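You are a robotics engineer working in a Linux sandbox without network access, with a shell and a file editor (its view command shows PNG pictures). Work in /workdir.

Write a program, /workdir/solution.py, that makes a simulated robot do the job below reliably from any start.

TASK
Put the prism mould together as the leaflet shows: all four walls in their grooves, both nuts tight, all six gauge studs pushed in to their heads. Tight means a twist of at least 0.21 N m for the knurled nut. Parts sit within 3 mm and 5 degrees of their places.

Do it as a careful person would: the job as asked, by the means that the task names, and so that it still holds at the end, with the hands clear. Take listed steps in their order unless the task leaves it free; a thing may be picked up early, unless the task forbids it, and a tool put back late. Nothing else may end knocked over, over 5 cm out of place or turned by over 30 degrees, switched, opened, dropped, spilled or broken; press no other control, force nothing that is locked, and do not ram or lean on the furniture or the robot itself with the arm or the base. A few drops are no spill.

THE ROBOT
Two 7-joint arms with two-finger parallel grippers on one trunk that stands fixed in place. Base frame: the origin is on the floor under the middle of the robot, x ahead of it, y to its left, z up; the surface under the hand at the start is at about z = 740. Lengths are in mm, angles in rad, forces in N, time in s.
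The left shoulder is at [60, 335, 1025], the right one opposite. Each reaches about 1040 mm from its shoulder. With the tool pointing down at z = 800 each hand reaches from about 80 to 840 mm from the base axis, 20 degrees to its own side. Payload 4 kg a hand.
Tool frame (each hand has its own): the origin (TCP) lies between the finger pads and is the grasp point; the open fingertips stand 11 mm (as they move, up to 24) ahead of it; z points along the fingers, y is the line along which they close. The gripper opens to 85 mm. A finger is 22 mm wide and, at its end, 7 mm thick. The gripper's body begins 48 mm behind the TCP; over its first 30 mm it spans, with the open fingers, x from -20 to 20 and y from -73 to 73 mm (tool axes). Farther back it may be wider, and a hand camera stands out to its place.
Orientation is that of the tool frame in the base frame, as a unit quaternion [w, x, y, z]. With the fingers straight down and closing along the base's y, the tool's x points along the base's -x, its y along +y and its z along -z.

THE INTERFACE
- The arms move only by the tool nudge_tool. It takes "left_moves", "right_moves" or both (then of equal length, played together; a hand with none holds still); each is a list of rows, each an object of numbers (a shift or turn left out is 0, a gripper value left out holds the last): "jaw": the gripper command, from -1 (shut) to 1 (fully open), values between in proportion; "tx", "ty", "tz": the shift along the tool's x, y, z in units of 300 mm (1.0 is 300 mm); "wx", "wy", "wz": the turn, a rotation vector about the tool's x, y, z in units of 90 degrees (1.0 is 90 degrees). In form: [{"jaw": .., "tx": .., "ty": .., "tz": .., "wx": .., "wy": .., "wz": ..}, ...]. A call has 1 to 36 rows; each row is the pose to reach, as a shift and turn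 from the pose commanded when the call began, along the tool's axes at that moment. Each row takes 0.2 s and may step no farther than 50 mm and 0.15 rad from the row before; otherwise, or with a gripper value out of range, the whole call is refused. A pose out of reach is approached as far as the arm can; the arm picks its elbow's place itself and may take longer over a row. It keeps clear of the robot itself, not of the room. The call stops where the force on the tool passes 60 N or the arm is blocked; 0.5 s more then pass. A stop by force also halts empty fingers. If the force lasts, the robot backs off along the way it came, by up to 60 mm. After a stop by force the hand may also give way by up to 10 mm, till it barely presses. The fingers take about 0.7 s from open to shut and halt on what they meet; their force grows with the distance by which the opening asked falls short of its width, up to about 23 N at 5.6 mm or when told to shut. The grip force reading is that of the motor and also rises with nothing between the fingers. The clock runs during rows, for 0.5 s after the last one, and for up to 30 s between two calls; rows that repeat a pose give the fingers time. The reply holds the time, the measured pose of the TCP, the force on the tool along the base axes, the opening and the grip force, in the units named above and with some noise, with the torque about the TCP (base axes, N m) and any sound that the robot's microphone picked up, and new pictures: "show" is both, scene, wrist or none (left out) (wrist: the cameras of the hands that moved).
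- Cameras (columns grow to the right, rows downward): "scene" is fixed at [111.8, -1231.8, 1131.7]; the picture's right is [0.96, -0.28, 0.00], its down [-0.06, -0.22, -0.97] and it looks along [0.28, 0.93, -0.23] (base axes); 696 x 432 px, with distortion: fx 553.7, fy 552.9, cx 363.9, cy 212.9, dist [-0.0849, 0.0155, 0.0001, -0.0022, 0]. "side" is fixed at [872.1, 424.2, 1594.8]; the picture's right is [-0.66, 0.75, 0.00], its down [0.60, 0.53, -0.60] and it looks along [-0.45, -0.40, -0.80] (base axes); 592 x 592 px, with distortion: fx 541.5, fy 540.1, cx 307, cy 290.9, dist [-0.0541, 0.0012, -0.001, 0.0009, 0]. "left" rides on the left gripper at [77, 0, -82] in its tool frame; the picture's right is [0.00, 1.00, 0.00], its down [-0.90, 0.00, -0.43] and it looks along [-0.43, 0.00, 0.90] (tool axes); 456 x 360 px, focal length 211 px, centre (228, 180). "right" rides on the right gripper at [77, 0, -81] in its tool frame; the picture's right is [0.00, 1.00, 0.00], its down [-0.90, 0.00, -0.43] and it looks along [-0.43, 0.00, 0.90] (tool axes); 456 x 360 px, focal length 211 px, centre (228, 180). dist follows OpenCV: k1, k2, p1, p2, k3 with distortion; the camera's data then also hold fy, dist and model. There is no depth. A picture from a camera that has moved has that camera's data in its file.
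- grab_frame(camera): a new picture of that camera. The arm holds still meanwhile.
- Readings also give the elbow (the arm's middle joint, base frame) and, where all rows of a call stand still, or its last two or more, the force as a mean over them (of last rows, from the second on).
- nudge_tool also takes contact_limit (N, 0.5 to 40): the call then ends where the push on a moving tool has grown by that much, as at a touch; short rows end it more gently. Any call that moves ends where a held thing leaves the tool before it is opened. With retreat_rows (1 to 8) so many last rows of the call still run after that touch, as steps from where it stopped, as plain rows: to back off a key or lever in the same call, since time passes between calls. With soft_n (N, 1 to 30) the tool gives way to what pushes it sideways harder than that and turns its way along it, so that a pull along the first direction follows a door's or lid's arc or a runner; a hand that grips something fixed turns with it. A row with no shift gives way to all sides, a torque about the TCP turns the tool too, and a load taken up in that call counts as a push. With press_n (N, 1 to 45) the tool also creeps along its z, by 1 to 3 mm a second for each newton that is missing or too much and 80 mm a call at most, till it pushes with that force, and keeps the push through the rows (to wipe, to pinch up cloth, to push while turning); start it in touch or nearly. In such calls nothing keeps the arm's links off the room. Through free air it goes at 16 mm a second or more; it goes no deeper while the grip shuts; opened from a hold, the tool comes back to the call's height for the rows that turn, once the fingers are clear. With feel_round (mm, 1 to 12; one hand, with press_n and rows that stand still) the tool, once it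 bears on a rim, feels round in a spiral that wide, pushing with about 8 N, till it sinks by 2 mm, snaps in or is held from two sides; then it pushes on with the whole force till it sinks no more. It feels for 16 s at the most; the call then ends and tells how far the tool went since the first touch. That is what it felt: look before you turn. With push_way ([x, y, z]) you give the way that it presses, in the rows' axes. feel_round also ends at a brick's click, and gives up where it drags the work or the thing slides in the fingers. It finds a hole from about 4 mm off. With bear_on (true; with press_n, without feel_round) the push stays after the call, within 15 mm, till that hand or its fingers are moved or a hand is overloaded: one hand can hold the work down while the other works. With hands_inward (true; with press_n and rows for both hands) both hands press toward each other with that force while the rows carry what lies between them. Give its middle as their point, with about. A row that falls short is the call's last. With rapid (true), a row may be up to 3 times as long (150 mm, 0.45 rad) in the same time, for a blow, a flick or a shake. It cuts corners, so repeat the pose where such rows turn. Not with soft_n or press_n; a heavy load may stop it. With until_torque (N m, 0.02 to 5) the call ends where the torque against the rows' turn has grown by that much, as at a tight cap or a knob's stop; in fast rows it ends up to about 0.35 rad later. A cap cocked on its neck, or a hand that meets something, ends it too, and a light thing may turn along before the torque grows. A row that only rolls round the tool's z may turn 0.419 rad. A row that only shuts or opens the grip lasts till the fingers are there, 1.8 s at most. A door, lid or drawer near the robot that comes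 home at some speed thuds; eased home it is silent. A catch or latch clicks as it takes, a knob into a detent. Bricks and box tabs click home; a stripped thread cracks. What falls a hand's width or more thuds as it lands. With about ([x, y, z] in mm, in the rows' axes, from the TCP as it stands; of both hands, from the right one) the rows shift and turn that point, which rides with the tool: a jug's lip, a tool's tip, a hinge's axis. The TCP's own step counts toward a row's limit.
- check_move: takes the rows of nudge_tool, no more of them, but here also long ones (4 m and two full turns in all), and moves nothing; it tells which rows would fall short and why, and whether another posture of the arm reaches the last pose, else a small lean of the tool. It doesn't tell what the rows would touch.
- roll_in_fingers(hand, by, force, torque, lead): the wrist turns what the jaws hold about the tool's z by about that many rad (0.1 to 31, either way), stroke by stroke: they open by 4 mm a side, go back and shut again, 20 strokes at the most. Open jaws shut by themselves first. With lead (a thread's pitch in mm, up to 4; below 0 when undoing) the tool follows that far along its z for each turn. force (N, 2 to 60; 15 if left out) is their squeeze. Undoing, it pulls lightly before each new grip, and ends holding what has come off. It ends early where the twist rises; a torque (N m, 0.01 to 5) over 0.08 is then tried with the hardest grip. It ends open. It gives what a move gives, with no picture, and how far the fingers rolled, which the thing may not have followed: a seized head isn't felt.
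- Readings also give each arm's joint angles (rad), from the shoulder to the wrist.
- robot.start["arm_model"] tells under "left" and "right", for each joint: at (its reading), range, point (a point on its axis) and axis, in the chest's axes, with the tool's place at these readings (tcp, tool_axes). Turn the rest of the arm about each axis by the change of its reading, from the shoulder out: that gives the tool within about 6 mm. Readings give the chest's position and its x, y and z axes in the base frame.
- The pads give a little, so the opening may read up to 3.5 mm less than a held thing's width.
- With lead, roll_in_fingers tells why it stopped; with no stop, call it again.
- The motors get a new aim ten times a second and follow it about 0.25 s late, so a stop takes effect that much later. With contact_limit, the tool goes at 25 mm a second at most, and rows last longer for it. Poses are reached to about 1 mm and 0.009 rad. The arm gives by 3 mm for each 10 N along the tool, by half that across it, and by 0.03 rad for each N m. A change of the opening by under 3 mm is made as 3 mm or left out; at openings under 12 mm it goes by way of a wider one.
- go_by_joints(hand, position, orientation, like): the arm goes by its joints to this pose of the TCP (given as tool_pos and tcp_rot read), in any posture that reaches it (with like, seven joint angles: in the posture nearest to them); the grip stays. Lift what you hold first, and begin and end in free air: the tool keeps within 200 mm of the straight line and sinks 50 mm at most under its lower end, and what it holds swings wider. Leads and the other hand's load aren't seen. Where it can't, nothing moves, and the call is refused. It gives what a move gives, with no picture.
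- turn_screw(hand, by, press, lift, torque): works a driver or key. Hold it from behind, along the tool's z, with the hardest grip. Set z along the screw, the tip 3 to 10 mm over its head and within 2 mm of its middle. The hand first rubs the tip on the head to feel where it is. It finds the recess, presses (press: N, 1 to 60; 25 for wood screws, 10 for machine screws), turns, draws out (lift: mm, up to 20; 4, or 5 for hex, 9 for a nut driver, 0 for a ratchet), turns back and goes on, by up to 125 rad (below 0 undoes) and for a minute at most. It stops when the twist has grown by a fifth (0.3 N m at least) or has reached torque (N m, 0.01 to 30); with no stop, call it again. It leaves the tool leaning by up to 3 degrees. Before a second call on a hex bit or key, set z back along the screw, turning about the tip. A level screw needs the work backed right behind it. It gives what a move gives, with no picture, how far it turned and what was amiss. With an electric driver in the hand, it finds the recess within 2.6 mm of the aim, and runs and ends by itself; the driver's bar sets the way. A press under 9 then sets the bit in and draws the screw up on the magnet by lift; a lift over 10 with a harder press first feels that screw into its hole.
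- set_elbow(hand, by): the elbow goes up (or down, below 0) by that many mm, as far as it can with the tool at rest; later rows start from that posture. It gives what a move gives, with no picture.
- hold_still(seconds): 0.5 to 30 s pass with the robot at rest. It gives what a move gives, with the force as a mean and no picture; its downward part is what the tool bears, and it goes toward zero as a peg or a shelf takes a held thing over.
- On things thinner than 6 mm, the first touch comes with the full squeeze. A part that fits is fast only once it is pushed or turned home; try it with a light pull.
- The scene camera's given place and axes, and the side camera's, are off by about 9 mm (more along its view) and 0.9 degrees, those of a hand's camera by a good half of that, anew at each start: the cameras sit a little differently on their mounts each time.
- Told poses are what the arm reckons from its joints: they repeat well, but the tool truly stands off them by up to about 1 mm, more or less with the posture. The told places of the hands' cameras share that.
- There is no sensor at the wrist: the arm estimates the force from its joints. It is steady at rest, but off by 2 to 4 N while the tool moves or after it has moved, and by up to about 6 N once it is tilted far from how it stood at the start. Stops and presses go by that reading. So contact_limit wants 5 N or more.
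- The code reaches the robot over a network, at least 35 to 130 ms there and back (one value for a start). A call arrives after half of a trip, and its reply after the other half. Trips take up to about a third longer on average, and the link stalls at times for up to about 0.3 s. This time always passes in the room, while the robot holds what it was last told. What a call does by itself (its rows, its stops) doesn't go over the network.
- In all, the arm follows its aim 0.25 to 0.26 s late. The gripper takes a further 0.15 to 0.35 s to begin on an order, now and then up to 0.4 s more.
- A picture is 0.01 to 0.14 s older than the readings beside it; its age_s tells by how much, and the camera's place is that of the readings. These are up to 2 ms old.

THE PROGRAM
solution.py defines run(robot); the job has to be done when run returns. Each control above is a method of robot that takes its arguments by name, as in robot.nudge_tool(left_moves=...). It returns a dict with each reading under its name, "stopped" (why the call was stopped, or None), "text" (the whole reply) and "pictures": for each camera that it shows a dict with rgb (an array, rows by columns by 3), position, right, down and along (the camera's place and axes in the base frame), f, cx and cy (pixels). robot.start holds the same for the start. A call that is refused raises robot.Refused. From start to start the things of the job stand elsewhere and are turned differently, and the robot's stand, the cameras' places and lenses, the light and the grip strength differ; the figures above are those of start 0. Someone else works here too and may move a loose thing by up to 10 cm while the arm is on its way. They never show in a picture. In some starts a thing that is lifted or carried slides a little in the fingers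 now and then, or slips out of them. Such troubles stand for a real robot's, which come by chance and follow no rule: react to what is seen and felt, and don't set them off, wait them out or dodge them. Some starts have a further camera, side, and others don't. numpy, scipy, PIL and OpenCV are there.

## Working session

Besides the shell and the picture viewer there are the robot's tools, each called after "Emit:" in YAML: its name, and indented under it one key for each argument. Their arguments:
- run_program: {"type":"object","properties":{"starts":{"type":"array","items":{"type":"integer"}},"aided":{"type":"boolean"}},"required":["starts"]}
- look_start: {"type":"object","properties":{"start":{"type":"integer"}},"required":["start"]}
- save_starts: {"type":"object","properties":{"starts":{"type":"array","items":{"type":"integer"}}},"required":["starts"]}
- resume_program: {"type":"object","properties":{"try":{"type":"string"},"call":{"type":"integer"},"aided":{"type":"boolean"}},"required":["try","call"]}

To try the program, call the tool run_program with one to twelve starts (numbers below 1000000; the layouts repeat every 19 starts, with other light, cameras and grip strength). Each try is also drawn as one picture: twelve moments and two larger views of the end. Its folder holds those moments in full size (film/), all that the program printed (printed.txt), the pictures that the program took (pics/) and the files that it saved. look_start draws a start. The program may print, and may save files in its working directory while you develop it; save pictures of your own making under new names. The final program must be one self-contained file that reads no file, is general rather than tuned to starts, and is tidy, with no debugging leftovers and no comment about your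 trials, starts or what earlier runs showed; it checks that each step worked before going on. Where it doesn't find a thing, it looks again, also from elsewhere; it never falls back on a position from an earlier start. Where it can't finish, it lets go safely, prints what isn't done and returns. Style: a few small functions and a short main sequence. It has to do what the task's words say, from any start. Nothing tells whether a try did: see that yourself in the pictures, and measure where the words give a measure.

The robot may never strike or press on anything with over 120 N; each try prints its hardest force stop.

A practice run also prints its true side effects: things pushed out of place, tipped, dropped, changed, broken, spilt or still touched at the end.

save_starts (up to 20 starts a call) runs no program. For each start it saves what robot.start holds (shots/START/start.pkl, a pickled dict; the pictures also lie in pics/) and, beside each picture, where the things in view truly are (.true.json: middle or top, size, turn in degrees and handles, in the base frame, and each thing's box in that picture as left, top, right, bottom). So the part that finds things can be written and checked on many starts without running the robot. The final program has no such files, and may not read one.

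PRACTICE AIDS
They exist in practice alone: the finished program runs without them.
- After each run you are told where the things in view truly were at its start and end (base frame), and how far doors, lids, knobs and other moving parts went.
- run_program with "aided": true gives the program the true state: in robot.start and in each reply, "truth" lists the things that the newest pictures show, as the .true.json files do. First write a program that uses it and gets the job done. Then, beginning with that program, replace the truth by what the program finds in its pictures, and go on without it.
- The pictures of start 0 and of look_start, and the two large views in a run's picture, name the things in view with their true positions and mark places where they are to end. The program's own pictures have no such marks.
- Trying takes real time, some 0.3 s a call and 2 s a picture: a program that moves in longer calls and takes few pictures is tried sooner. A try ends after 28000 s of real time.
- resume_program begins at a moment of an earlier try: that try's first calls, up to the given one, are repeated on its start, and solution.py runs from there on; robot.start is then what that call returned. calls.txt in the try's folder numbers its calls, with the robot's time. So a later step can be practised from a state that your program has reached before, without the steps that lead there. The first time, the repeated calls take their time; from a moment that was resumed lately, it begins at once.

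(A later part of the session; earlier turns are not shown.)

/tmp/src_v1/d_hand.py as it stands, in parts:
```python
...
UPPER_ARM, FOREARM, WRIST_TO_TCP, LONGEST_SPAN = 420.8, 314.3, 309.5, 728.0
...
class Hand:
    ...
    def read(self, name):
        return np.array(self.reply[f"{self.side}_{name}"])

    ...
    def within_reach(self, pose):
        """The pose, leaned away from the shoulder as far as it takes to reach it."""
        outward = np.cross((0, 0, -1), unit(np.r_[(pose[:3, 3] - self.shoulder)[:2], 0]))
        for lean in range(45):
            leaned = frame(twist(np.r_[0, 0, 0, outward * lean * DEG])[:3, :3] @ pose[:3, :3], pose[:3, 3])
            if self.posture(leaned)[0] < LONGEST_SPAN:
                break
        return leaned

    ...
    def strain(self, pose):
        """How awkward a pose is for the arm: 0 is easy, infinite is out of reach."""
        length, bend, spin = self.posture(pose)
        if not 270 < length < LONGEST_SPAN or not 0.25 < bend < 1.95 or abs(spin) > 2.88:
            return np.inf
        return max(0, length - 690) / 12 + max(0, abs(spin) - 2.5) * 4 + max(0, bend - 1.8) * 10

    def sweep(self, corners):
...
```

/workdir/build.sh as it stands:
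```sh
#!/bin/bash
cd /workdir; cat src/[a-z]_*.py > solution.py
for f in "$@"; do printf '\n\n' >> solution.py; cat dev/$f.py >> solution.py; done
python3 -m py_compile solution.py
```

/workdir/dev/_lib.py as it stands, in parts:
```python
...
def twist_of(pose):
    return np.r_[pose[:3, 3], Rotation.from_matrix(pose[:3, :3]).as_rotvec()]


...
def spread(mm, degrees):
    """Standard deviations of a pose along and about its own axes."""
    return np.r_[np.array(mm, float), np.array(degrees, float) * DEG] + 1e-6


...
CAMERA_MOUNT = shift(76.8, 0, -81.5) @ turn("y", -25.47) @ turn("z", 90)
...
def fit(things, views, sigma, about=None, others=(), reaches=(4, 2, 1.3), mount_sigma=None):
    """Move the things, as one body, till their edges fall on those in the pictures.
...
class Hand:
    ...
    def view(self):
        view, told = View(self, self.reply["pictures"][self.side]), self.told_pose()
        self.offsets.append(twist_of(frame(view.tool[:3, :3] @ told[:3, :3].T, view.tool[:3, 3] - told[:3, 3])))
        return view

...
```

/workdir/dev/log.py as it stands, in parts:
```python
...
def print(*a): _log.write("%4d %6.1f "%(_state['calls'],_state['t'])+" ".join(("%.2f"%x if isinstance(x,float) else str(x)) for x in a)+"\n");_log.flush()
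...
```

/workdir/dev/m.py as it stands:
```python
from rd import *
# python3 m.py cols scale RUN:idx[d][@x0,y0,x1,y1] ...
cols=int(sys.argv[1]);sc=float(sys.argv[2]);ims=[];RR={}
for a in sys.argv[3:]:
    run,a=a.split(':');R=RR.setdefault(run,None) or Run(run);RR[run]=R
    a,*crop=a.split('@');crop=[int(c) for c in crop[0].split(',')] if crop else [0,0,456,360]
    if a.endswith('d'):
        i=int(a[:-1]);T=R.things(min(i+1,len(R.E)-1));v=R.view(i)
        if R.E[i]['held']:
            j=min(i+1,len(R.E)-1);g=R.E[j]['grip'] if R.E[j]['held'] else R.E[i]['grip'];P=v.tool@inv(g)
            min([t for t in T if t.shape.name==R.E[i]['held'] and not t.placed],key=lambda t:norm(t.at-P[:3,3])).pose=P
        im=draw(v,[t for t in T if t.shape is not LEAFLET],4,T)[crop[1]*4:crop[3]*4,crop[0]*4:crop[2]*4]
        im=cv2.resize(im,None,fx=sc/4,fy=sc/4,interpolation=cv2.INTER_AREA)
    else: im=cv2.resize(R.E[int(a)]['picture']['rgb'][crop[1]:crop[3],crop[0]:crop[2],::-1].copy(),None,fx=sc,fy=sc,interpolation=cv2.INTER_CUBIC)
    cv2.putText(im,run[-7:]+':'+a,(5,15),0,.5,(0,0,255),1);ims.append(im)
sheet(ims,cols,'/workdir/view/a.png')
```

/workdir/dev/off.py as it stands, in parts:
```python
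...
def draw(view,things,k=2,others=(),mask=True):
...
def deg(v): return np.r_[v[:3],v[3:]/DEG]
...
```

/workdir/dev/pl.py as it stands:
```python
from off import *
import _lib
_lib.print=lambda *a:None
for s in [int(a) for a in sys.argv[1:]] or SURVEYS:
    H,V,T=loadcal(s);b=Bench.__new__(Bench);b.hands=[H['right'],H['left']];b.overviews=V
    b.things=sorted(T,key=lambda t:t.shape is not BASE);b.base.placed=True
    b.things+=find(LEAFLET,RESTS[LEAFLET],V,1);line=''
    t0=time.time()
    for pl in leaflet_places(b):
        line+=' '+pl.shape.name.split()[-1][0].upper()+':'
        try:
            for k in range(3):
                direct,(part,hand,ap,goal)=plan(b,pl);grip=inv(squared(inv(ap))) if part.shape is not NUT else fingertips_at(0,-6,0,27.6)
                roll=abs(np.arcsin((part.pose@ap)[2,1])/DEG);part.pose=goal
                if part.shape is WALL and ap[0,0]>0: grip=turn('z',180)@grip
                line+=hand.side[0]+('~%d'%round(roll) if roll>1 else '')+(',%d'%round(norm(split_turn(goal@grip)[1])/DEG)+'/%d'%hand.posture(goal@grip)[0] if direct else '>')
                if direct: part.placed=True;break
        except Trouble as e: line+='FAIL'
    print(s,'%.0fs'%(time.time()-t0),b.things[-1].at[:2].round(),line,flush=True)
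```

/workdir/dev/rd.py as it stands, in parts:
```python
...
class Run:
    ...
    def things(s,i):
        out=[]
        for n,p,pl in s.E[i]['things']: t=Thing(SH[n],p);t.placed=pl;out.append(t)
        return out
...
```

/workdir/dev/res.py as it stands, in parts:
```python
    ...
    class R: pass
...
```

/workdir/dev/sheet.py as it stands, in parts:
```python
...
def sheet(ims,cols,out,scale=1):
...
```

```bash
cd /workdir && python3 - <<'E'
import re
p='src/d_hand.py';s=open(p).read()
s=s.replace("for lean in range(45):","for lean in np.arange(0, 45, 0.5):")
s=s.replace("""        if not 270 < length < LONGEST_SPAN or not 0.25 < bend < 1.95 or abs(spin) > 2.88:
            return np.inf
        return max(0, length - 690) / 12 + max(0, abs(spin) - 2.5) * 4 + max(0, bend - 1.8) * 10
""","""        if not 270 < length < LONGEST_SPAN + 8 or not 0.25 < bend < 1.95 or abs(spin) > 2.88:
            return np.inf
        return (max(0, length - 690) / 12 + 20 * (length > LONGEST_SPAN)
                + max(0, abs(spin) - 2.5) * 4 + max(0, bend - 1.8) * 10)
""")
open(p,'w').write(s)
E
python3 dev/pl.py 2; ./build.sh log res t_all
```

```text
2 46s [964. 127.]  P:l,0/603 P:l,21/720 N:r,0/675 N:r>l,0/730 W:l,0/643 W:l,0/662 W:l,0/684 W:l,21/613 S:l,0/559 S:r,0/696 S:r,0/671 S:r>l,21/699 S:r>l,21/676 S:l>l,17/711
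```

Emit:
run_program:
  starts: [0,3,4,14,2,7]

```text
start 0: the program ran to its end; ended at 1540 s after 615 calls; force stops 0; side effects: none; picture: runs/012_start0/film.png
truly, at the start (base frame, mm): mould base middle [492.0, -17.0, 774.0], turned -88.0 degrees; end plate middle [552.0, -210.0, 760.0], turned 87.0 degrees; end plate middle [470.0, 179.0, 760.0], turned -90.0 degrees; mould wall middle [465.0, 327.0, 766.0], turned -92.0 degrees; mould wall middle [673.0, 160.0, 760.0], turned -119.0 degrees; mould wall middle [360.0, 302.0, 760.0], turned 78.0 degrees; mould wall middle [393.0, 131.0, 760.0], turned 178.0 degrees; gauge stud middle [365.0, -246.0, 747.0], turned -53.0 degrees; gauge stud middle [449.0, -301.0, 747.0], turned -105.0 degrees; gauge stud middle [529.0, -279.0, 747.0], turned -72.0 degrees; gauge stud middle [380.0, -312.0, 747.0], turned -55.0 degrees; gauge stud middle [483.0, -385.0, 747.0], turned -87.0 degrees; gauge stud middle [648.0, -294.0, 747.0], turned -68.0 degrees; knurled nut middle [612.0, -398.0, 747.0], turned -148.0 degrees; knurled nut middle [396.0, -456.0, 747.0], turned -120.0 degrees; wooden holder middle [540.0, 325.0, 748.0], turned -92.0 degrees
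truly, at the end (base frame, mm): mould base middle [492.0, -17.0, 774.0], turned -88.0 degrees; end plate middle [494.0, -105.0, 774.0], turned -89.0 degrees; end plate middle [490.0, 71.0, 774.0], turned 91.0 degrees; mould wall middle [548.0, -4.0, 781.0], turned -89.0 degrees; mould wall middle [417.0, -19.0, 774.0], turned -89.0 degrees; mould wall middle [467.0, -18.0, 774.0], turned -89.0 degrees; mould wall middle [517.0, -16.0, 774.0], turned 91.0 degrees; gauge stud middle [494.0, -111.0, 774.0], turned 37.0 degrees; gauge stud middle [440.0, 76.0, 774.0], turned -153.0 degrees; gauge stud middle [544.0, -109.0, 774.0], turned 66.0 degrees; gauge stud middle [444.0, -112.0, 774.0], turned -154.0 degrees; gauge stud middle [498.0, 147.0, 747.0], turned 27.0 degrees; gauge stud middle [490.0, 77.0, 774.0], turned 13.0 degrees; knurled nut middle [398.0, 69.0, 801.0], turned -63.0 degrees; knurled nut middle [587.0, -102.0, 801.0], turned 161.0 degrees; wooden holder middle [539.0, 325.0, 748.0], turned -92.0 degrees

start 3: the program ran to its end; ended at 743 s after 354 calls; force stops 0; side effects: mould end1 is still touched; picture: runs/012_start3/film.png
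truly, at the start (base frame, mm): mould base middle [543.0, 114.0, 774.0], turned 84.0 degrees; end plate middle [672.0, -59.0, 760.0], turned -83.0 degrees; end plate middle [502.0, 319.0, 760.0], turned 79.0 degrees; mould wall middle [380.0, 96.0, 760.0], turned 89.0 degrees; mould wall middle [750.0, 343.0, 760.0], turned -105.0 degrees; mould wall middle [583.0, 504.0, 766.0], turned -67.0 degrees; mould wall middle [629.0, 524.0, 766.0], turned -67.0 degrees; gauge stud middle [390.0, -77.0, 747.0], turned -85.0 degrees; gauge stud middle [507.0, -104.0, 747.0], turned -120.0 degrees; gauge stud middle [641.0, -154.0, 747.0], turned -99.0 degrees; gauge stud middle [481.0, -183.0, 747.0], turned -106.0 degrees; gauge stud middle [539.0, -234.0, 747.0], turned -66.0 degrees; gauge stud middle [641.0, -228.0, 747.0], turned -80.0 degrees; knurled nut middle [643.0, -282.0, 747.0], turned 85.0 degrees; knurled nut middle [443.0, -54.0, 747.0], turned 133.0 degrees; wooden holder middle [561.0, 494.0, 748.0], turned -67.0 degrees
truly, at the end (base frame, mm): mould base middle [543.0, 114.0, 774.0], turned 84.0 degrees; end plate middle [533.0, 27.0, 774.0], turned -96.0 degrees; end plate middle [532.0, 27.0, 834.0], turned -96.0 degrees; mould wall middle [380.0, 96.0, 760.0], turned 89.0 degrees; mould wall middle [750.0, 343.0, 760.0], turned -105.0 degrees; mould wall middle [583.0, 504.0, 766.0], turned -67.0 degrees; mould wall middle [629.0, 524.0, 766.0], turned -67.0 degrees; gauge stud middle [390.0, -77.0, 747.0], turned -85.0 degrees; gauge stud middle [507.0, -104.0, 747.0], turned -120.0 degrees; gauge stud middle [641.0, -154.0, 747.0], turned -99.0 degrees; gauge stud middle [481.0, -183.0, 747.0], turned -106.0 degrees; gauge stud middle [539.0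, -234.0, 747.0], turned -66.0 degrees; gauge stud middle [641.0, -228.0, 747.0], turned -80.0 degrees; knurled nut middle [643.0, -282.0, 747.0], turned 85.0 degrees; knurled nut middle [443.0, -54.0, 747.0], turned 133.0 degrees; wooden holder middle [561.0, 494.0, 748.0], turned -67.0 degrees

start 4: the program ran to its end; ended at 849 s after 358 calls; force stops 0; side effects: mould end0 is still touched; picture: runs/012_start4/film.png
truly, at the start (base frame, mm): mould base middle [534.0, -59.0, 774.0], turned 91.0 degrees; end plate middle [554.0, -209.0, 760.0], turned -91.0 degrees; end plate middle [634.0, 102.0, 760.0], turned -101.0 degrees; mould wall middle [364.0, 114.0, 760.0], turned 103.0 degrees; mould wall middle [555.0, 335.0, 766.0], turned -87.0 degrees; mould wall middle [434.0, 275.0, 760.0], turned -88.0 degrees; mould wall middle [589.0, 180.0, 760.0], turned 168.0 degrees; gauge stud middle [415.0, -265.0, 747.0], turned -70.0 degrees; gauge stud middle [620.0, -297.0, 747.0], turned -126.0 degrees; gauge stud middle [491.0, -296.0, 747.0], turned -106.0 degrees; gauge stud middle [373.0, -395.0, 747.0], turned -98.0 degrees; gauge stud middle [465.0, -401.0, 747.0], turned -91.0 degrees; gauge stud middle [563.0, -334.0, 747.0], turned -113.0 degrees; knurled nut middle [520.0, -461.0, 747.0], turned -44.0 degrees; knurled nut middle [362.0, -223.0, 747.0], turned -118.0 degrees; wooden holder middle [580.0, 336.0, 748.0], turned -87.0 degrees
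truly, at the end (base frame, mm): mould base middle [534.0, -59.0, 774.0], turned 91.0 degrees; end plate middle [541.0, -151.0, 838.0], turned -88.0 degrees; end plate middle [634.0, 102.0, 760.0], turned -101.0 degrees; mould wall middle [364.0, 114.0, 760.0], turned 103.0 degrees; mould wall middle [555.0, 335.0, 766.0], turned -87.0 degrees; mould wall middle [434.0, 275.0, 760.0], turned -88.0 degrees; mould wall middle [589.0, 180.0, 760.0], turned 168.0 degrees; gauge stud middle [415.0, -265.0, 747.0], turned -70.0 degrees; gauge stud middle [620.0, -297.0, 747.0], turned -126.0 degrees; gauge stud middle [491.0, -296.0, 747.0], turned -106.0 degrees; gauge stud middle [373.0, -395.0, 747.0], turned -98.0 degrees; gauge stud middle [465.0, -401.0, 747.0], turned -91.0 degrees; gauge stud middle [563.0, -334.0, 747.0], turned -113.0 degrees; knurled nut middle [520.0, -461.0, 747.0], turned -44.0 degrees; knurled nut middle [362.0, -223.0, 747.0], turned -118.0 degrees; leaflet middle [884.0, 93.0, 873.0], turned -88.0 degrees

start 14: the program ran to its end; ended at 1872 s after 754 calls; force stops 0; side effects: none; picture: runs/012_start14/film.png
truly, at the start (base frame, mm): mould base middle [525.0, 36.0, 774.0], turned -90.0 degrees; end plate middle [741.0, -12.0, 760.0], turned 173.0 degrees; end plate middle [547.0, 213.0, 760.0], turned 90.0 degrees; mould wall middle [602.0, 332.0, 766.0], turned -73.0 degrees; mould wall middle [650.0, 347.0, 766.0], turned -73.0 degrees; mould wall middle [477.0, 369.0, 760.0], turned -64.0 degrees; mould wall middle [686.0, 81.0, 760.0], turned 93.0 degrees; gauge stud middle [397.0, -126.0, 747.0], turned -113.0 degrees; gauge stud middle [537.0, -225.0, 747.0], turned -92.0 degrees; gauge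 stud middle [624.0, -197.0, 747.0], turned -115.0 degrees; gauge stud middle [434.0, -351.0, 747.0], turned -91.0 degrees; gauge stud middle [490.0, -340.0, 747.0], turned -111.0 degrees; gauge stud middle [663.0, -280.0, 747.0], turned -68.0 degrees; knurled nut middle [688.0, -214.0, 747.0], turned -172.0 degrees; knurled nut middle [566.0, -163.0, 747.0], turned -96.0 degrees; wooden holder middle [674.0, 355.0, 748.0], turned -73.0 degrees
truly, at the end (base frame, mm): mould base middle [525.0, 36.0, 774.0], turned -90.0 degrees; end plate middle [525.0, -52.0, 774.0], turned -90.0 degrees; end plate middle [526.0, 124.0, 774.0], turned 90.0 degrees; mould wall middle [535.0, 26.0, 780.0], turned 92.0 degrees; mould wall middle [500.0, 37.0, 774.0], turned -90.0 degrees; mould wall middle [600.0, 37.0, 774.0], turned 90.0 degrees; mould wall middle [451.0, 36.0, 774.0], turned -90.0 degrees; gauge stud middle [575.0, 130.0, 774.0], turned -12.0 degrees; gauge stud middle [525.0, -58.0, 774.0], turned 146.0 degrees; gauge stud middle [475.0, -58.0, 774.0], turned 169.0 degrees; gauge stud middle [575.0, -58.0, 774.0], turned -61.0 degrees; gauge stud middle [475.0, 130.0, 774.0], turned 168.0 degrees; gauge stud middle [525.0, 130.0, 774.0], turned 169.0 degrees; knurled nut middle [618.0, -52.0, 801.0], turned 127.0 degrees; knurled nut middle [433.0, 124.0, 801.0], turned -29.0 degrees

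start 2: the program ran to its end; ended at 226 s after 102 calls; force stops 0; side effects: none; picture: runs/012_start2/film.png
truly, at the start (base frame, mm): mould base middle [698.0, 124.0, 774.0], turned -172.0 degrees; end plate middle [562.0, -67.0, 760.0], turned 111.0 degrees; end plate middle [455.0, 207.0, 760.0], turned 6.0 degrees; mould wall middle [571.0, 420.0, 766.0], turned -91.0 degrees; mould wall middle [601.0, 302.0, 760.0], turned -178.0 degrees; mould wall middle [671.0, 418.0, 766.0], turned -91.0 degrees; mould wall middle [811.0, 382.0, 760.0], turned -122.0 degrees; gauge stud middle [521.0, -198.0, 747.0], turned -97.0 degrees; gauge stud middle [693.0, -217.0, 747.0], turned -53.0 degrees; gauge stud middle [767.0, -68.0, 747.0], turned -65.0 degrees; gauge stud middle [470.0, -181.0, 747.0], turned -100.0 degrees; gauge stud middle [597.0, -279.0, 747.0], turned -98.0 degrees; gauge stud middle [751.0, -264.0, 747.0], turned -59.0 degrees; knurled nut middle [702.0, -289.0, 747.0], turned 96.0 degrees; knurled nut middle [665.0, -341.0, 747.0], turned 157.0 degrees; wooden holder middle [646.0, 418.0, 748.0], turned -91.0 degrees
truly, at the end (base frame, mm): mould base middle [698.0, 124.0, 774.0], turned -172.0 degrees; end plate middle [611.0, 112.0, 774.0], turned -171.0 degrees; end plate middle [442.0, 207.0, 748.0], turned 127.0 degrees; mould wall middle [571.0, 420.0, 766.0], turned -91.0 degrees; mould wall middle [601.0, 302.0, 760.0], turned -178.0 degrees; mould wall middle [671.0, 418.0, 766.0], turned -91.0 degrees; mould wall middle [811.0, 382.0, 760.0], turned -122.0 degrees; gauge stud middle [521.0, -198.0, 747.0], turned -97.0 degrees; gauge stud middle [693.0, -217.0, 747.0], turned -53.0 degrees;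 gauge stud middle [767.0, -68.0, 747.0], turned -65.0 degrees; gauge stud middle [470.0, -181.0, 747.0], turned -100.0 degrees; gauge stud middle [597.0, -279.0, 747.0], turned -98.0 degrees; gauge stud middle [751.0, -264.0, 747.0], turned -59.0 degrees; knurled nut middle [702.0, -289.0, 747.0], turned 96.0 degrees; knurled nut middle [665.0, -341.0, 747.0], turned 157.0 degrees; wooden holder middle [646.0, 418.0, 748.0], turned -91.0 degrees

start 7: the program ran to its end; ended at 1812 s after 728 calls; force stops 0; side effects: none; picture: runs/012_start7/film.png
truly, at the start (base frame, mm): mould base middle [649.0, -2.0, 774.0], turned 9.0 degrees; end plate middle [470.0, -44.0, 760.0], turned -168.0 degrees; end plate middle [532.0, 166.0, 760.0], turned 87.0 degrees; mould wall middle [421.0, 286.0, 766.0], turned -87.0 degrees; mould wall middle [471.0, 289.0, 766.0], turned -87.0 degrees; mould wall middle [521.0, 292.0, 766.0], turned -87.0 degrees; mould wall middle [773.0, 313.0, 760.0], turned -102.0 degrees; gauge stud middle [437.0, -284.0, 747.0], turned -116.0 degrees; gauge stud middle [660.0, -206.0, 747.0], turned -54.0 degrees; gauge stud middle [504.0, -286.0, 747.0], turned -126.0 degrees; gauge stud middle [559.0, -268.0, 747.0], turned -75.0 degrees; gauge stud middle [644.0, -371.0, 747.0], turned -73.0 degrees; gauge stud middle [552.0, -399.0, 747.0], turned -113.0 degrees; knurled nut middle [716.0, -350.0, 747.0], turned -4.0 degrees; knurled nut middle [433.0, -227.0, 747.0], turned -103.0 degrees; wooden holder middle [496.0, 290.0, 748.0], turned -87.0 degrees
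truly, at the end (base frame, mm): mould base middle [649.0, -2.0, 774.0], turned 9.0 degrees; end plate middle [562.0, -15.0, 774.0], turned -171.0 degrees; end plate middle [736.0, 11.0, 774.0], turned 9.0 degrees; mould wall middle [638.0, 72.0, 774.0], turned -171.0 degrees; mould wall middle [645.0, 23.0, 774.0], turned 9.0 degrees; mould wall middle [652.0, -27.0, 774.0], turned 9.0 degrees; mould wall middle [660.0, -76.0, 800.0], turned 9.0 degrees; gauge stud middle [742.0, 12.0, 774.0], turned 116.0 degrees; gauge stud middle [556.0, -16.0, 774.0], turned 71.0 degrees; gauge stud middle [735.0, 61.0, 774.0], turned 112.0 degrees; gauge stud middle [750.0, -37.0, 774.0], turned -55.0 degrees; gauge stud middle [549.0, 34.0, 774.0], turned -93.0 degrees; gauge stud middle [564.0, -65.0, 774.0], turned 119.0 degrees; knurled nut middle [576.0, -106.0, 801.0], turned 178.0 degrees; knurled nut middle [722.0, 102.0, 801.0], turned -72.0 degrees; wooden holder middle [495.0, 290.0, 748.0], turned -87.0 degrees
```

```bash
cd /workdir; for s in 0 3 4 14 2 7; do echo "=== $s"; grep -E "TROUBLE|Error|Trace|==|ALL DONE|calibrate|seated" runs/012_start$s/dbg.txt | cut -c1-150; done
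```

```text
=== 0
  26   47.2 calibrate right 0.95 [491.32 -14.93 754.12]
  52   98.6 calibrate left 0.98 [492.75 -16.23 754.03]
  52   98.6 == end plate right True [470.26 179.45 759.49] [ 0. -0.  0.]
  90  205.5 seated 0.94 [-0.05 -0.31 -0.05 | 0.13 -0.01 0.04] [-0.07 -0.03]
  90  205.5 == end plate right True [ 551.99 -208.13  760.23] [ 0. -0.  0.]
 126  279.8 seated 0.84 [-0.31 -0.08 0.20 | -0.18 0.03 -0.11] [0.25 0.14]
 126  279.8 == nut right True [ 612.33 -396.05  749.47] [0. 0. 0.]
 164  539.1 seated 0.89 [0.10 0.11 -0.06 | -0.27 0.02 -0.07] [-0.06 -0.06]
 164  539.1 == nut right True [ 396.53 -454.48  749.61] [-0.  0.  0.]
 202  798.4 seated 0.84 [-0.03 0.11 0.12 | -0.25 0.47 0.03] [0.12 0.12]
 202  798.4 == wall left True [464.52 326.55 765.97] [-0. -0. -0.]
 246  896.4 seated 0.42 [0.38 -0.31 13.29 | 0.03 3.78 0.23] [18.27  8.31]
 258  914.3 seated 0.33 [-0.46 0.20 9.56 | -0.07 1.67 -0.09] [11.76  7.36]
 270  931.5 seated 0.36 [0.08 0.17 8.31 | -0.15 0.93 -0.13] [9.54 7.07]
 275  939.6 == wall right True [393.48 130.94 759.86] [0. 0. 0.]
 310 1005.9 seated 0.90 [-0.10 -0.12 -0.31 | -0.04 -0.04 0.09] [-0.37 -0.26]
 310 1005.9 == wall left True [360.51 301.76 759.74] [ 0. -0.  0.]
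 348 1082.3 seated 0.89 [0.96 0.00 -0.80 | -0.16 -0.11 -0.19] [-0.95 -0.66]
 348 1082.3 == wall left True [673.05 160.81 759.56] [-0.  0.  0.]
 381 1138.3 seated 0.92 [0.46 0.34 -1.14 | -0.04 -0.22 -0.27] [-1.42 -0.85]
 381 1138.3 == gauge stud right True [ 482.79 -370.99  746.86] [-0.  0.  0.]
 416 1204.9 seated 0.05 [-2.65 -0.16 -0.05 | -2.07 0.14 0.23] [2.65 2.65]
 429 1227.2 seated 0.12 [1.79 -0.22 -0.26 | 6.12 0.03 -0.60] [-1.79 -1.79]
 442 1247.8 seated 0.08 [-0.42 -0.17 0.08 | -5.72 0.26 -0.45] [0.42 0.42]
 448 1259.5 == gauge stud right True [ 643.61 -280.52  747.02] [-0. -0. -0.]
 481 1314.5 seated 0.67 [0.44 -0.17 -0.47 | -1.87 -0.12 -0.21] [-0.44 -0.44]
 481 1314.5 == gauge stud right True [ 445.33 -310.76  746.86] [-0. -0. -0.]
 514 1374.6 seated 0.67 [0.41 -0.15 -0.54 | -1.78 0.05 -0.21] [-0.41 -0.41]
 514 1374.6 == gauge stud right True [ 372.95 -300.1   746.96] [0. 0. 0.]
 547 1430.5 seated 0.69 [0.40 0.28 -0.30 | -2.99 -0.09 -0.40] [-0.4 -0.4]
 547 1430.5 == gauge stud right True [ 372.54 -254.19  746.97] [-0. -0. -0.]
 580 1482.5 seated 0.65 [0.76 0.15 0.03 | -0.99 0.18 -0.94] [-0.76 -0.76]
 580 1482.5 == gauge stud right True [ 532.87 -288.97  747.02] [ 0. -0.  0.]
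 613 1534.7 seated 0.71 [0.91 0.04 0.33 | 0.80 -0.29 -0.73] [-0.91 -0.91]
 615 1539.9 ALL DONE
=== 3
  27   57.2 calibrate right 0.98 [544.27 114.63 754.02]
  53  111.4 calibrate left 0.99 [543.36 114.05 753.98]
  53  111.4 == end plate right True [671.72 -58.65 759.81] [-0.  0.  0.]
  77  184.5 TROUBLE the end plate slipped out
 103  228.2 == end plate left True [502.56 318.28 759.64] [ 0. -0.  0.]
 138  308.3 TROUBLE the end plate does not find its way in
 177  392.6 == end plate right True [ 417.12 -245.03  759.99] [-0. -0. -0.]
 214  473.4 TROUBLE the end plate does not find its way in
 247  527.0 == end plate right True [659.55 -70.68 760.25] [-0. -0. -0.]
 284  605.8 TROUBLE the end plate does not find its way in
 317  662.7 == end plate right True [ 415.4  -245.06  760.  ] [-0. -0. -0.]
 354  742.7 TROUBLE the end plate does not find its way in
 354  742.7 Traceback (most recent call last):
=== 4
  26   52.5 calibrate right 0.91 [534.74 -59.8  754.15]
  52  107.0 calibrate left 0.96 [533.62 -59.11 754.12]
  52  107.0 == end plate right True [ 554.17 -208.94  759.42] [-0.  0.  0.]
  86  215.1 TROUBLE the end plate does not find its way in
 119  273.9 == end plate right True [ 696.56 -385.14  759.09] [-0. -0. -0.]
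 153  366.7 TROUBLE the end plate does not find its way in
 190  449.8 == end plate right True [ 696.14 -454.56  759.95] [0. 0. 0.]
 224  542.5 TROUBLE the end plate does not find its way in
 257  599.9 == end plate right True [ 695.87 -313.63  759.79] [0. 0. 0.]
 291  696.1 TROUBLE the end plate does not find its way in
 324  756.4 == end plate right True [ 626.2  -454.02  759.28] [-0. -0. -0.]
 358  849.3 TROUBLE the end plate does not find its way in
 358  849.3 Traceback (most recent call last):
=== 14
  26   49.4 calibrate right 0.97 [526.76  36.2  753.95]
  52  101.2 calibrate left 0.97 [524.62  35.67 753.89]
  52  101.2 == end plate left True [547.37 211.58 759.91] [ 0. -0.  0.]
  84  199.0 TROUBLE the end plate does not find its way in
 120  267.9 == end plate left True [519.87 489.4  759.64] [0. 0. 0.]
 156  352.5 seated 0.96 [-0.38 0.25 -0.41 | 0.02 -0.15 0.07] [-0.65 -0.17]
 156  352.5 == end plate right True [740.68 -12.88 759.99] [20.79 -2.99  0.  ]
 194  431.6 seated 0.96 [-0.24 -0.46 0.12 | -0.13 0.01 0.04] [0.12 0.11]
 194  431.6 == nut right True [ 567.62 -163.4   749.66] [0. 0. 0.]
 231  687.1 seated 0.95 [0.02 -0.13 0.19 | -0.06 0.10 0.02] [0.19 0.19]
 231  687.1 == nut right True [ 689.07 -213.99  749.7 ] [-0.  0.  0.]
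 249  723.1 TROUBLE the nut slipped out
 279  786.9 == nut right True [ 692.26 -227.45  749.64] [-0.  0.  0.]
 319 1064.0 seated 0.88 [-0.11 0.19 0.21 | 0.04 0.16 0.04] [0.21 0.21]
 319 1064.0 == wall left True [476.02 368.2  759.89] [-0.  0.  0.]
 357 1147.2 seated 0.87 [0.79 -0.03 -0.70 | 0.17 -0.13 -0.05] [-0.87 -0.53]
 357 1147.2 == wall left True [601.87 331.49 765.81] [-0. -0. -0.]
 390 1212.2 seated 0.37 [-0.60 0.23 11.75 | -0.06 1.52 0.07] [13.75  9.75]
 402 1230.0 seated 0.37 [0.00 -0.50 9.48 | 0.23 1.40 -0.08] [11.33  7.63]
 414 1247.5 seated 0.37 [0.14 -0.47 8.02 | 0.09 0.51 -0.22] [8.69 7.35]
 419 1256.0 == wall left True [649.67 346.55 765.72] [-0. -0. -0.]
 452 1313.7 seated 0.88 [0.86 -0.02 -0.70 | -0.06 -0.29 -0.01] [-1.08 -0.32]
 452 1313.7 == wall left True [685.78  79.96 759.78] [-0. -0. -0.]
 485 1376.8 seated 0.88 [-0.12 -0.48 -0.52 | -0.04 -0.31 -0.21] [-0.93 -0.1 ]
 485 1376.8 == gauge stud left True [ 392.48 -137.54  747.  ] [ 0. -0.  0.]
 518 1436.4 seated 0.76 [0.38 0.11 -0.48 | -0.46 0.05 0.62] [-0.38 -0.38]
 518 1436.4 == gauge stud right True [ 658.85 -268.98  747.01] [-0.  0.  0.]
 553 1500.1 seated 0.73 [0.44 -0.07 -0.13 | 3.32 -0.05 0.85] [-0.44 -0.44]
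 553 1500.1 == gauge stud right True [ 495.57 -328.12  746.94] [-0. -0. -0.]
 586 1556.8 seated 0.74 [0.57 -0.25 -0.10 | 1.25 -0.10 -0.02] [-0.57 -0.57]
 586 1556.8 == gauge stud right True [ 619.04 -208.05  747.  ] [-0. -0. -0.]
 619 1613.6 seated 0.74 [0.37 -0.27 0.06 | 2.39 0.14 -0.50] [-0.37 -0.37]
 619 1613.6 == gauge stud right True [ 435.06 -338.78  746.95] [ 0. -0.  0.]
 651 1688.2 TROUBLE the gauge stud does not find its way in
 684 1744.6 == gauge stud right True [ 538.75 -237.02  747.01] [ 0. -0.  0.]
 719 1811.5 seated 0.68 [0.29 -0.40 -0.40 | -0.26 -0.14 0.38] [-0.29 -0.29]
 719 1811.5 == gauge stud right True [ 520.62 -140.73  747.  ] [ 0. -0.  0.]
 752 1866.7 seated 0.72 [0.44 -0.39 -0.17 | 3.05 0.19 -0.30] [-0.44 -0.44]
 754 1872.1 ALL DONE
=== 2
  26   49.3 calibrate right 0.96 [699.37 123.33 754.06]
  52  103.3 calibrate left 0.98 [698.36 124.61 754.16]
  52  103.3 == end plate left True [563.25 -67.99 758.98] [-0.  0.  0.]
  89  204.8 seated 0.96 [-0.23 -0.21 -0.67 | 0.02 -0.04 0.01] [-0.73 -0.61]
  89  204.8 == end plate left True [455.69 206.25 759.26] [-20.9   -2.08  -0.  ]
  99  220.3 TROUBLE the hand is held back
 102  225.5 Traceback (most recent call last):
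Traceback (most recent call last):
=== 7
  26   50.4 calibrate right 0.99 [648.56  -0.79 754.35]
  52  104.1 calibrate left 0.98 [649.54  -2.24 754.12]
  52  104.1 == end plate right True [471.41 -44.6  759.52] [0. 0. 0.]
  90  208.2 seated 0.96 [-0.22 0.16 -0.49 | 0.05 0.04 -0.01] [-0.42 -0.55]
  90  208.2 == end plate left True [532.23 166.02 759.46] [ -0.82 -13.98  -0.  ]
 128  284.9 seated 0.98 [-0.25 -0.35 0.13 | -0.12 -0.01 0.05] [0.12 0.15]
 128  284.9 == nut right True [ 716.94 -349.06  749.62] [ 0. -0.  0.]
 167  543.0 seated 0.90 [0.09 -0.13 0.04 | 0.47 -0.33 0.08] [0.04 0.04]
 167  543.0 == nut left True [ 432.36 -225.81  749.55] [-0.  0.  0.]
 206  807.3 seated 0.94 [-0.14 0.43 0.04 | -0.06 0.25 0.04] [0.04 0.04]
 206  807.3 == wall left True [421.77 284.91 765.72] [-0. -0. -0.]
 238  878.8 TROUBLE the wall does not find its way in
 273  937.8 == wall left True [694.93 244.09 759.79] [-0. -0. -0.]
 315 1039.3 seated 0.96 [-0.50 0.06 -0.04 | 0.11 -0.19 -0.06] [-0.29  0.2 ]
 315 1039.3 == wall left True [471.64 288.14 765.98] [-0. -0. -0.]
 348 1098.5 seated 0.95 [0.55 0.05 0.06 | -0.02 0.07 -0.14] [ 0.15 -0.02]
 348 1098.5 == wall left True [522.01 291.17 765.64] [-6.99 -0.41 -0.  ]
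 384 1168.2 seated 0.97 [0.81 -0.05 -0.23 | -0.02 -0.01 -0.21] [-0.24 -0.23]
 384 1168.2 == wall left True [773.38 312.92 759.96] [13.71 -2.85  0.  ]
 416 1238.9 TROUBLE the wall does not find its way in
 455 1322.2 == wall right True [ 449.88 -139.57  759.94] [-0. -0. -0.]
 493 1405.7 seated 0.88 [0.88 -0.73 27.22 | 1.75 8.48 -0.20] [38.37 16.07]
 506 1426.9 seated 0.44 [0.37 -2.11 2.39 | 0.44 1.66 0.23] [4.57 0.2 ]
 518 1444.1 seated 0.52 [0.39 -2.21 1.59 | 0.17 2.43 -0.15] [ 4.8  -1.62]
 523 1452.0 == gauge stud right True [ 640.19 -357.8   746.93] [-0. -0. -0.]
 556 1506.4 seated 0.77 [0.47 0.10 -0.12 | 3.76 -0.38 0.65] [-0.47 -0.47]
 556 1506.4 == gauge stud right True [ 667.86 -214.67  746.93] [-0. -0. -0.]
 589 1562.6 seated 0.83 [0.33 -0.15 -0.33 | 0.47 -0.32 -0.32] [-0.33 -0.33]
 589 1562.6 == gauge stud right True [ 556.99 -387.48  747.  ] [-0.  0.  0.]
 622 1620.5 seated 0.87 [0.18 -0.24 -0.56 | 0.88 -0.57 -0.04] [-0.18 -0.18]
 622 1620.5 == gauge stud right True [ 555.93 -254.81  746.96] [13.55  3.53  0.  ]
 655 1676.6 seated 0.87 [-0.82 -0.29 -0.36 | -1.64 -0.46 0.15] [0.82 0.82]
 655 1676.6 == gauge stud left True [ 431.41 -294.66  746.94] [-18.64   9.67   0.  ]
 691 1744.7 seated 0.66 [1.00 -0.03 -0.11 | -7.07 -0.41 -0.37] [-1. -1.]
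 691 1744.7 == gauge stud right True [ 495.8  -295.67  746.98] [-11.33   8.23   0.  ]
 726 1806.2 seated 0.66 [0.56 0.39 0.10 | -1.08 -0.02 -0.15] [-0.56 -0.56]
 728 1812.4 ALL DONE
```

```bash
cd /workdir && sed -n '/== end plate/,/TROUBLE/p' runs/012_start4/dbg.txt | head -75 | cut -c1-200
```

```text
  52  107.0 == end plate right True [ 554.17 -208.94  759.42] [-0.  0.  0.]
  57  150.4   view 18 right
  57  150.4 close look 0.88 [-0.22 -0.41 0.53 | 0.00 -0.00 -0.01]
  60  156.6   > nudge_tool {'contact_limit': 10} [ 552.8 -208.8  790.2] F [-1.2  1.5  1.1] M [-0.34 -0.15  0.18] 30.00 
  61  158.1 gripped 16.00 22.8 [0.42 0.26 0.11 | -0.16 -0.09 0.04]
  62  159.0   view 19 right
  62  159.0 held 0.83 [-0.29 0.17 -0.01 | 0.00 0.00 0.02] 16.00 [0.2 2.4 1.6]
  67  166.8   view 20 right
  69  169.6   view 21 right
  71  171.9   view 22 right
  71  171.9 held 0.91 [0.13 -0.03 -0.86 | 0.00 -0.22 0.06] 16.00 [ 1.1  4.9 -3.5]
  71  171.9 mould 0.92 [5.18 -3.86 1.57 | -0.08 0.05 0.37] [538.9  -62.84 755.69]
  71  171.9    off [-5.98 4.20 65.52 | 0.01 -0.18 -0.39] gap [65.24 65.8 ]
  72  173.7   > nudge_tool {'contact_limit': 10} [ 541.5 -150.7  867.9] F [ 0.2  4.5 -3.7] M [-0.77  0.12  0.12] 16.00 
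  73  174.6   view 23 right
  73  174.6 held 0.92 [-0.01 -0.02 -0.09 | -0.01 0.06 0.00] 16.00 [ 0.1  4.5 -3.7]
  73  174.6 mould 0.94 [-0.12 -0.21 -0.00 | -0.02 -0.07 -0.03] [538.79 -63.05 755.69]
  73  174.6    off [-0.02 -0.08 60.89 | 0.04 -0.05 0.17] gap [60.81 60.97]
  73  174.6 attempt 55 0.90
  74  176.2   > nudge_tool {'contact_limit': 10} [ 541.3 -150.3  864.2] F [ 0.1  3.6 -1.7] M [-0.6   0.05  0.2 ] 16.00 
  75  182.9   > nudge_tool {'contact_limit': 12} [ 541.1 -150.3  856.9] F [ 2.   2.6 -1.2] M [-0.45  0.21  0.23] 16.00 
  76  183.8   view 24 right
  76  183.8 held 0.91 [0.30 0.00 0.06 | -0.01 -1.81 0.02] 16.00 [ 1.   1.8 -2. ]
  76  183.8 mould 0.93 [-0.01 0.06 -0.06 | -0.03 -0.02 -0.00] [538.78 -62.99 755.63]
  76  183.8    off [0.97 -0.17 49.52 | 0.09 -2.02 0.23] gap [46.29 52.75]
  76  183.8 attempt 55 1.50
  77  185.8   > nudge_tool {'contact_limit': 10} [ 542.5 -150.3  864.4] F [ 0.5  1.  -4.6] M [-0.13  0.06  0.01] 16.00 
  78  192.6   > nudge_tool {'contact_limit': 12} [ 542.3 -150.3  856.6] F [ 1.5  0.7 -2.1] M [-0.08  0.1   0.11] 16.00 
  79  193.4   view 25 right
  79  193.4 held 0.93 [0.24 0.00 0.01 | -0.02 -1.91 -0.03] 16.00 [ 1.4  2.6 -1.5]
  79  193.4 mould 0.92 [0.04 0.02 -0.03 | 0.01 0.01 0.01] [538.82 -62.97 755.59]
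  79  193.4    off [0.59 -0.29 49.62 | -0.25 -1.95 -0.15] gap [46.49 52.74]
  79  193.4 attempt 55 2.20
  80  195.5   > nudge_tool {'contact_limit': 10} [ 543.  -150.6  864.1] F [ 0.   1.7 -4.3] M [-0.32 -0.03 -0.01] 16.00 
  81  202.1   > nudge_tool {'contact_limit': 12} [ 542.7 -150.   856.4] F [-0.7  4.  -2.1] M [-0.59 -0.17  0.1 ] 16.00 
  82  203.0   view 26 right
  82  203.0 held 0.91 [0.36 0.02 0.02 | -0.02 -1.77 -0.05] 16.00 [-0.9  2.8 -2. ]
  82  203.0 mould 0.92 [0.07 0.09 -0.06 | -0.02 0.04 0.04] [538.88 -62.87 755.53]
  82  203.0    off [0.12 0.26 49.66 | 0.13 -1.90 -0.18] gap [46.62 52.69]
  82  203.0 attempt 55 3.00
  83  205.1   > nudge_tool {'contact_limit': 10} [ 543.1 -150.1  863.5] F [ 1.6  1.8 -3.4] M [-0.17  0.25  0.03] 16.00 
  84  211.8   > nudge_tool {'contact_limit': 12} [ 543.8 -149.7  856. ] F [-1.   3.4 -0.8] M [-0.64 -0.2   0.14] 16.00 
  85  212.7   view 27 right
  85  212.7 held 0.92 [0.23 0.01 -0.16 | -0.01 -1.79 -0.02] 16.00 [-1.1  3.5 -2.4]
  85  212.7 mould 0.92 [-0.09 0.01 -0.00 | -0.01 -0.02 -0.01] [538.8  -62.86 755.53]
  85  212.7    off [0.52 0.22 49.41 | 0.03 -1.92 -0.15] gap [46.34 52.48]
  86  215.1   > nudge_tool {'contact_limit': 25} [ 544.4 -149.7  867.5] F [-0.4  0.2 -4.6] M [-0.09 -0.01 -0.01] 16.00 
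  86  215.1 TROUBLE the end plate does not find its way in
 119  273.9 == end plate right True [ 696.56 -385.14  759.09] [-0. -0. -0.]
 124  300.6   view 37 right
 124  300.6 close look 0.90 [-1.30 0.07 0.85 | 0.00 -0.00 0.14]
 127  307.2   > nudge_tool {'contact_limit': 10} [ 694.5 -385.   789.5] F [0.1 1.5 0.2] M [-0.23  0.02  0.25] 29.60 
 128  308.6 gripped 16.00 22.5 [0.11 -0.29 -0.69 | 0.31 0.02 0.12]
 129  309.5   view 38 right
 129  309.5 held 0.83 [-0.07 0.35 -0.02 | 0.00 -0.00 0.05] 16.00 [ 2.2  0.3 -0.3]
 134  318.9   view 39 right
 136  321.6   view 40 right
 138  324.0   view 41 right
 138  324.0 held 0.92 [-0.00 -0.00 -0.48 | -0.00 -0.18 0.03] 16.00 [-0.7  0.2 -4. ]
 138  324.0 mould 0.94 [3.83 -3.89 2.26 | -0.05 -0.07 0.29] [538.65 -63.39 755.88]
 138  324.0    off [-4.54 3.83 65.27 | 0.24 -0.05 -0.18] gap [65.19 65.35]
 139  325.7   > nudge_tool {'contact_limit': 10} [ 540.3 -150.9  867.9] F [-1.3  2.5 -3.1] M [-0.42 -0.11  0.07] 16.00 
 140  326.6   view 42 right
 140  326.6 held 0.92 [-0.03 -0.04 -0.03 | -0.00 0.01 0.02] 16.00 [-1.3  2.4 -3.1]
 140  326.6 mould 0.94 [-0.03 -0.15 0.16 | -0.01 -0.04 -0.04] [538.62 -63.55 756.04]
 140  326.6    off [-0.20 0.09 60.88 | -0.22 0.16 0.39] gap [61.14 60.62]
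 140  326.6 attempt 55 0.90
 141  328.2   > nudge_tool {'contact_limit': 10} [ 540.4 -151.1  865.3] F [-0.3  1.7 -2.8] M [-0.33  0.    0.15] 16.00 
 142  334.9   > nudge_tool {'contact_limit': 12} [ 539.8 -150.7  857.4] F [-0.4  1.7 -1.2] M [-0.3  -0.1   0.15] 16.00 
 143  335.8   view 43 right
 143  335.8 held 0.90 [0.18 -0.05 -0.04 | -0.01 -1.17 -0.03] 16.00 [-0.4  1.7 -1.4]
 143  335.8 mould 0.94 [0.02 0.13 -0.28 | -0.02 -0.01 0.03] [538.64 -63.41 755.75]
 143  335.8    off [-0.18 0.20 49.99 | -0.12 -1.37 -0.04] gap [47.79 52.18]
 143  335.8 attempt 55 1.50
 144  337.6   > nudge_tool {'contact_limit': 10} [ 541.  -151.1  864.7] F [ 0.8  2.6 -4.3] M [-0.37  0.14  0.01] 16.00 
```

```bash
cd /workdir/dev && python3 m.py 2 2 012_start4:20d 012_start4:21d 012_start4:22d 012_start4:24
```

```text
(no output)
```

View /workdir/view/a.png

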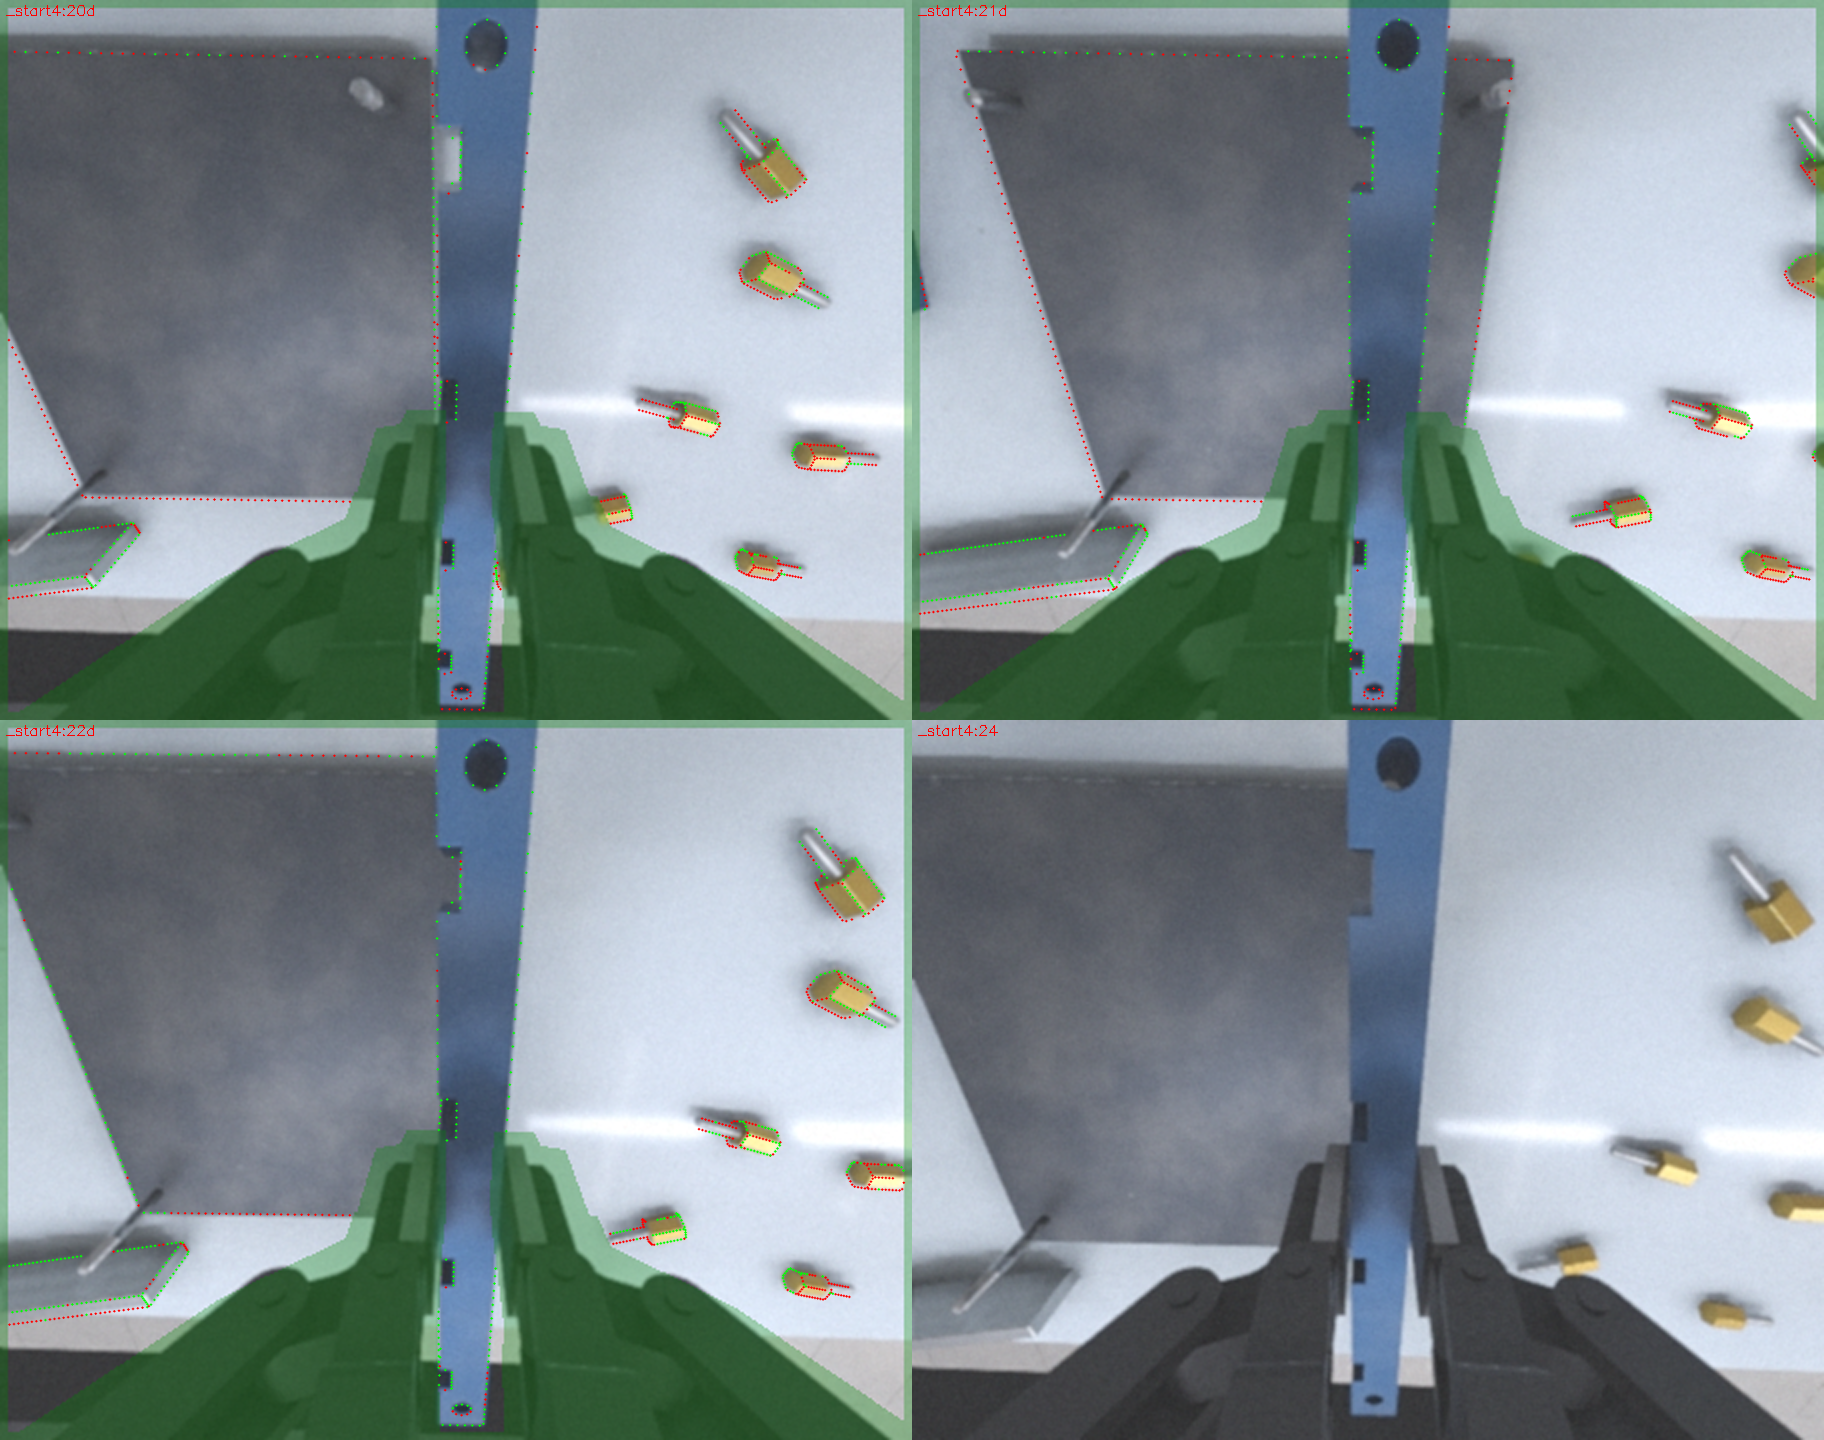

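```bash
cd /workdir/dev && cat > /tmp/x.py <<'E'
from rd import *
import _lib
run=sys.argv[1];R=Run(run);side=sys.argv[2]
idx=[i for i in range(18) if R.E[i]['side']==side]
h=R.H[side];print(deg(twist_of(inv(CAMERA_MOUNT)@h.mount)))
V=[R.view(i) for i in idx];B=R.things(18)[0]
m=h.mount
print(B.at,fit([B],V,spread((3,3,.01),(0,0,1)),reaches=(3,2,1.3)),B.at)
ims=[draw(v,[B],3) for v in V]
sheet([cv2.resize(i,None,fx=.5,fy=.5,interpolation=cv2.INTER_AREA) for i in ims],3,'/workdir/view/a.png')
E
cp /tmp/x.py x.py; python3 x.py 012_start4 right
```

```text
[-4.16 -1.27  8.88  0.39  0.01 -1.05]
[533.62 -59.11 754.12] 0.905465173962276 [534.72 -59.79 754.12]
```

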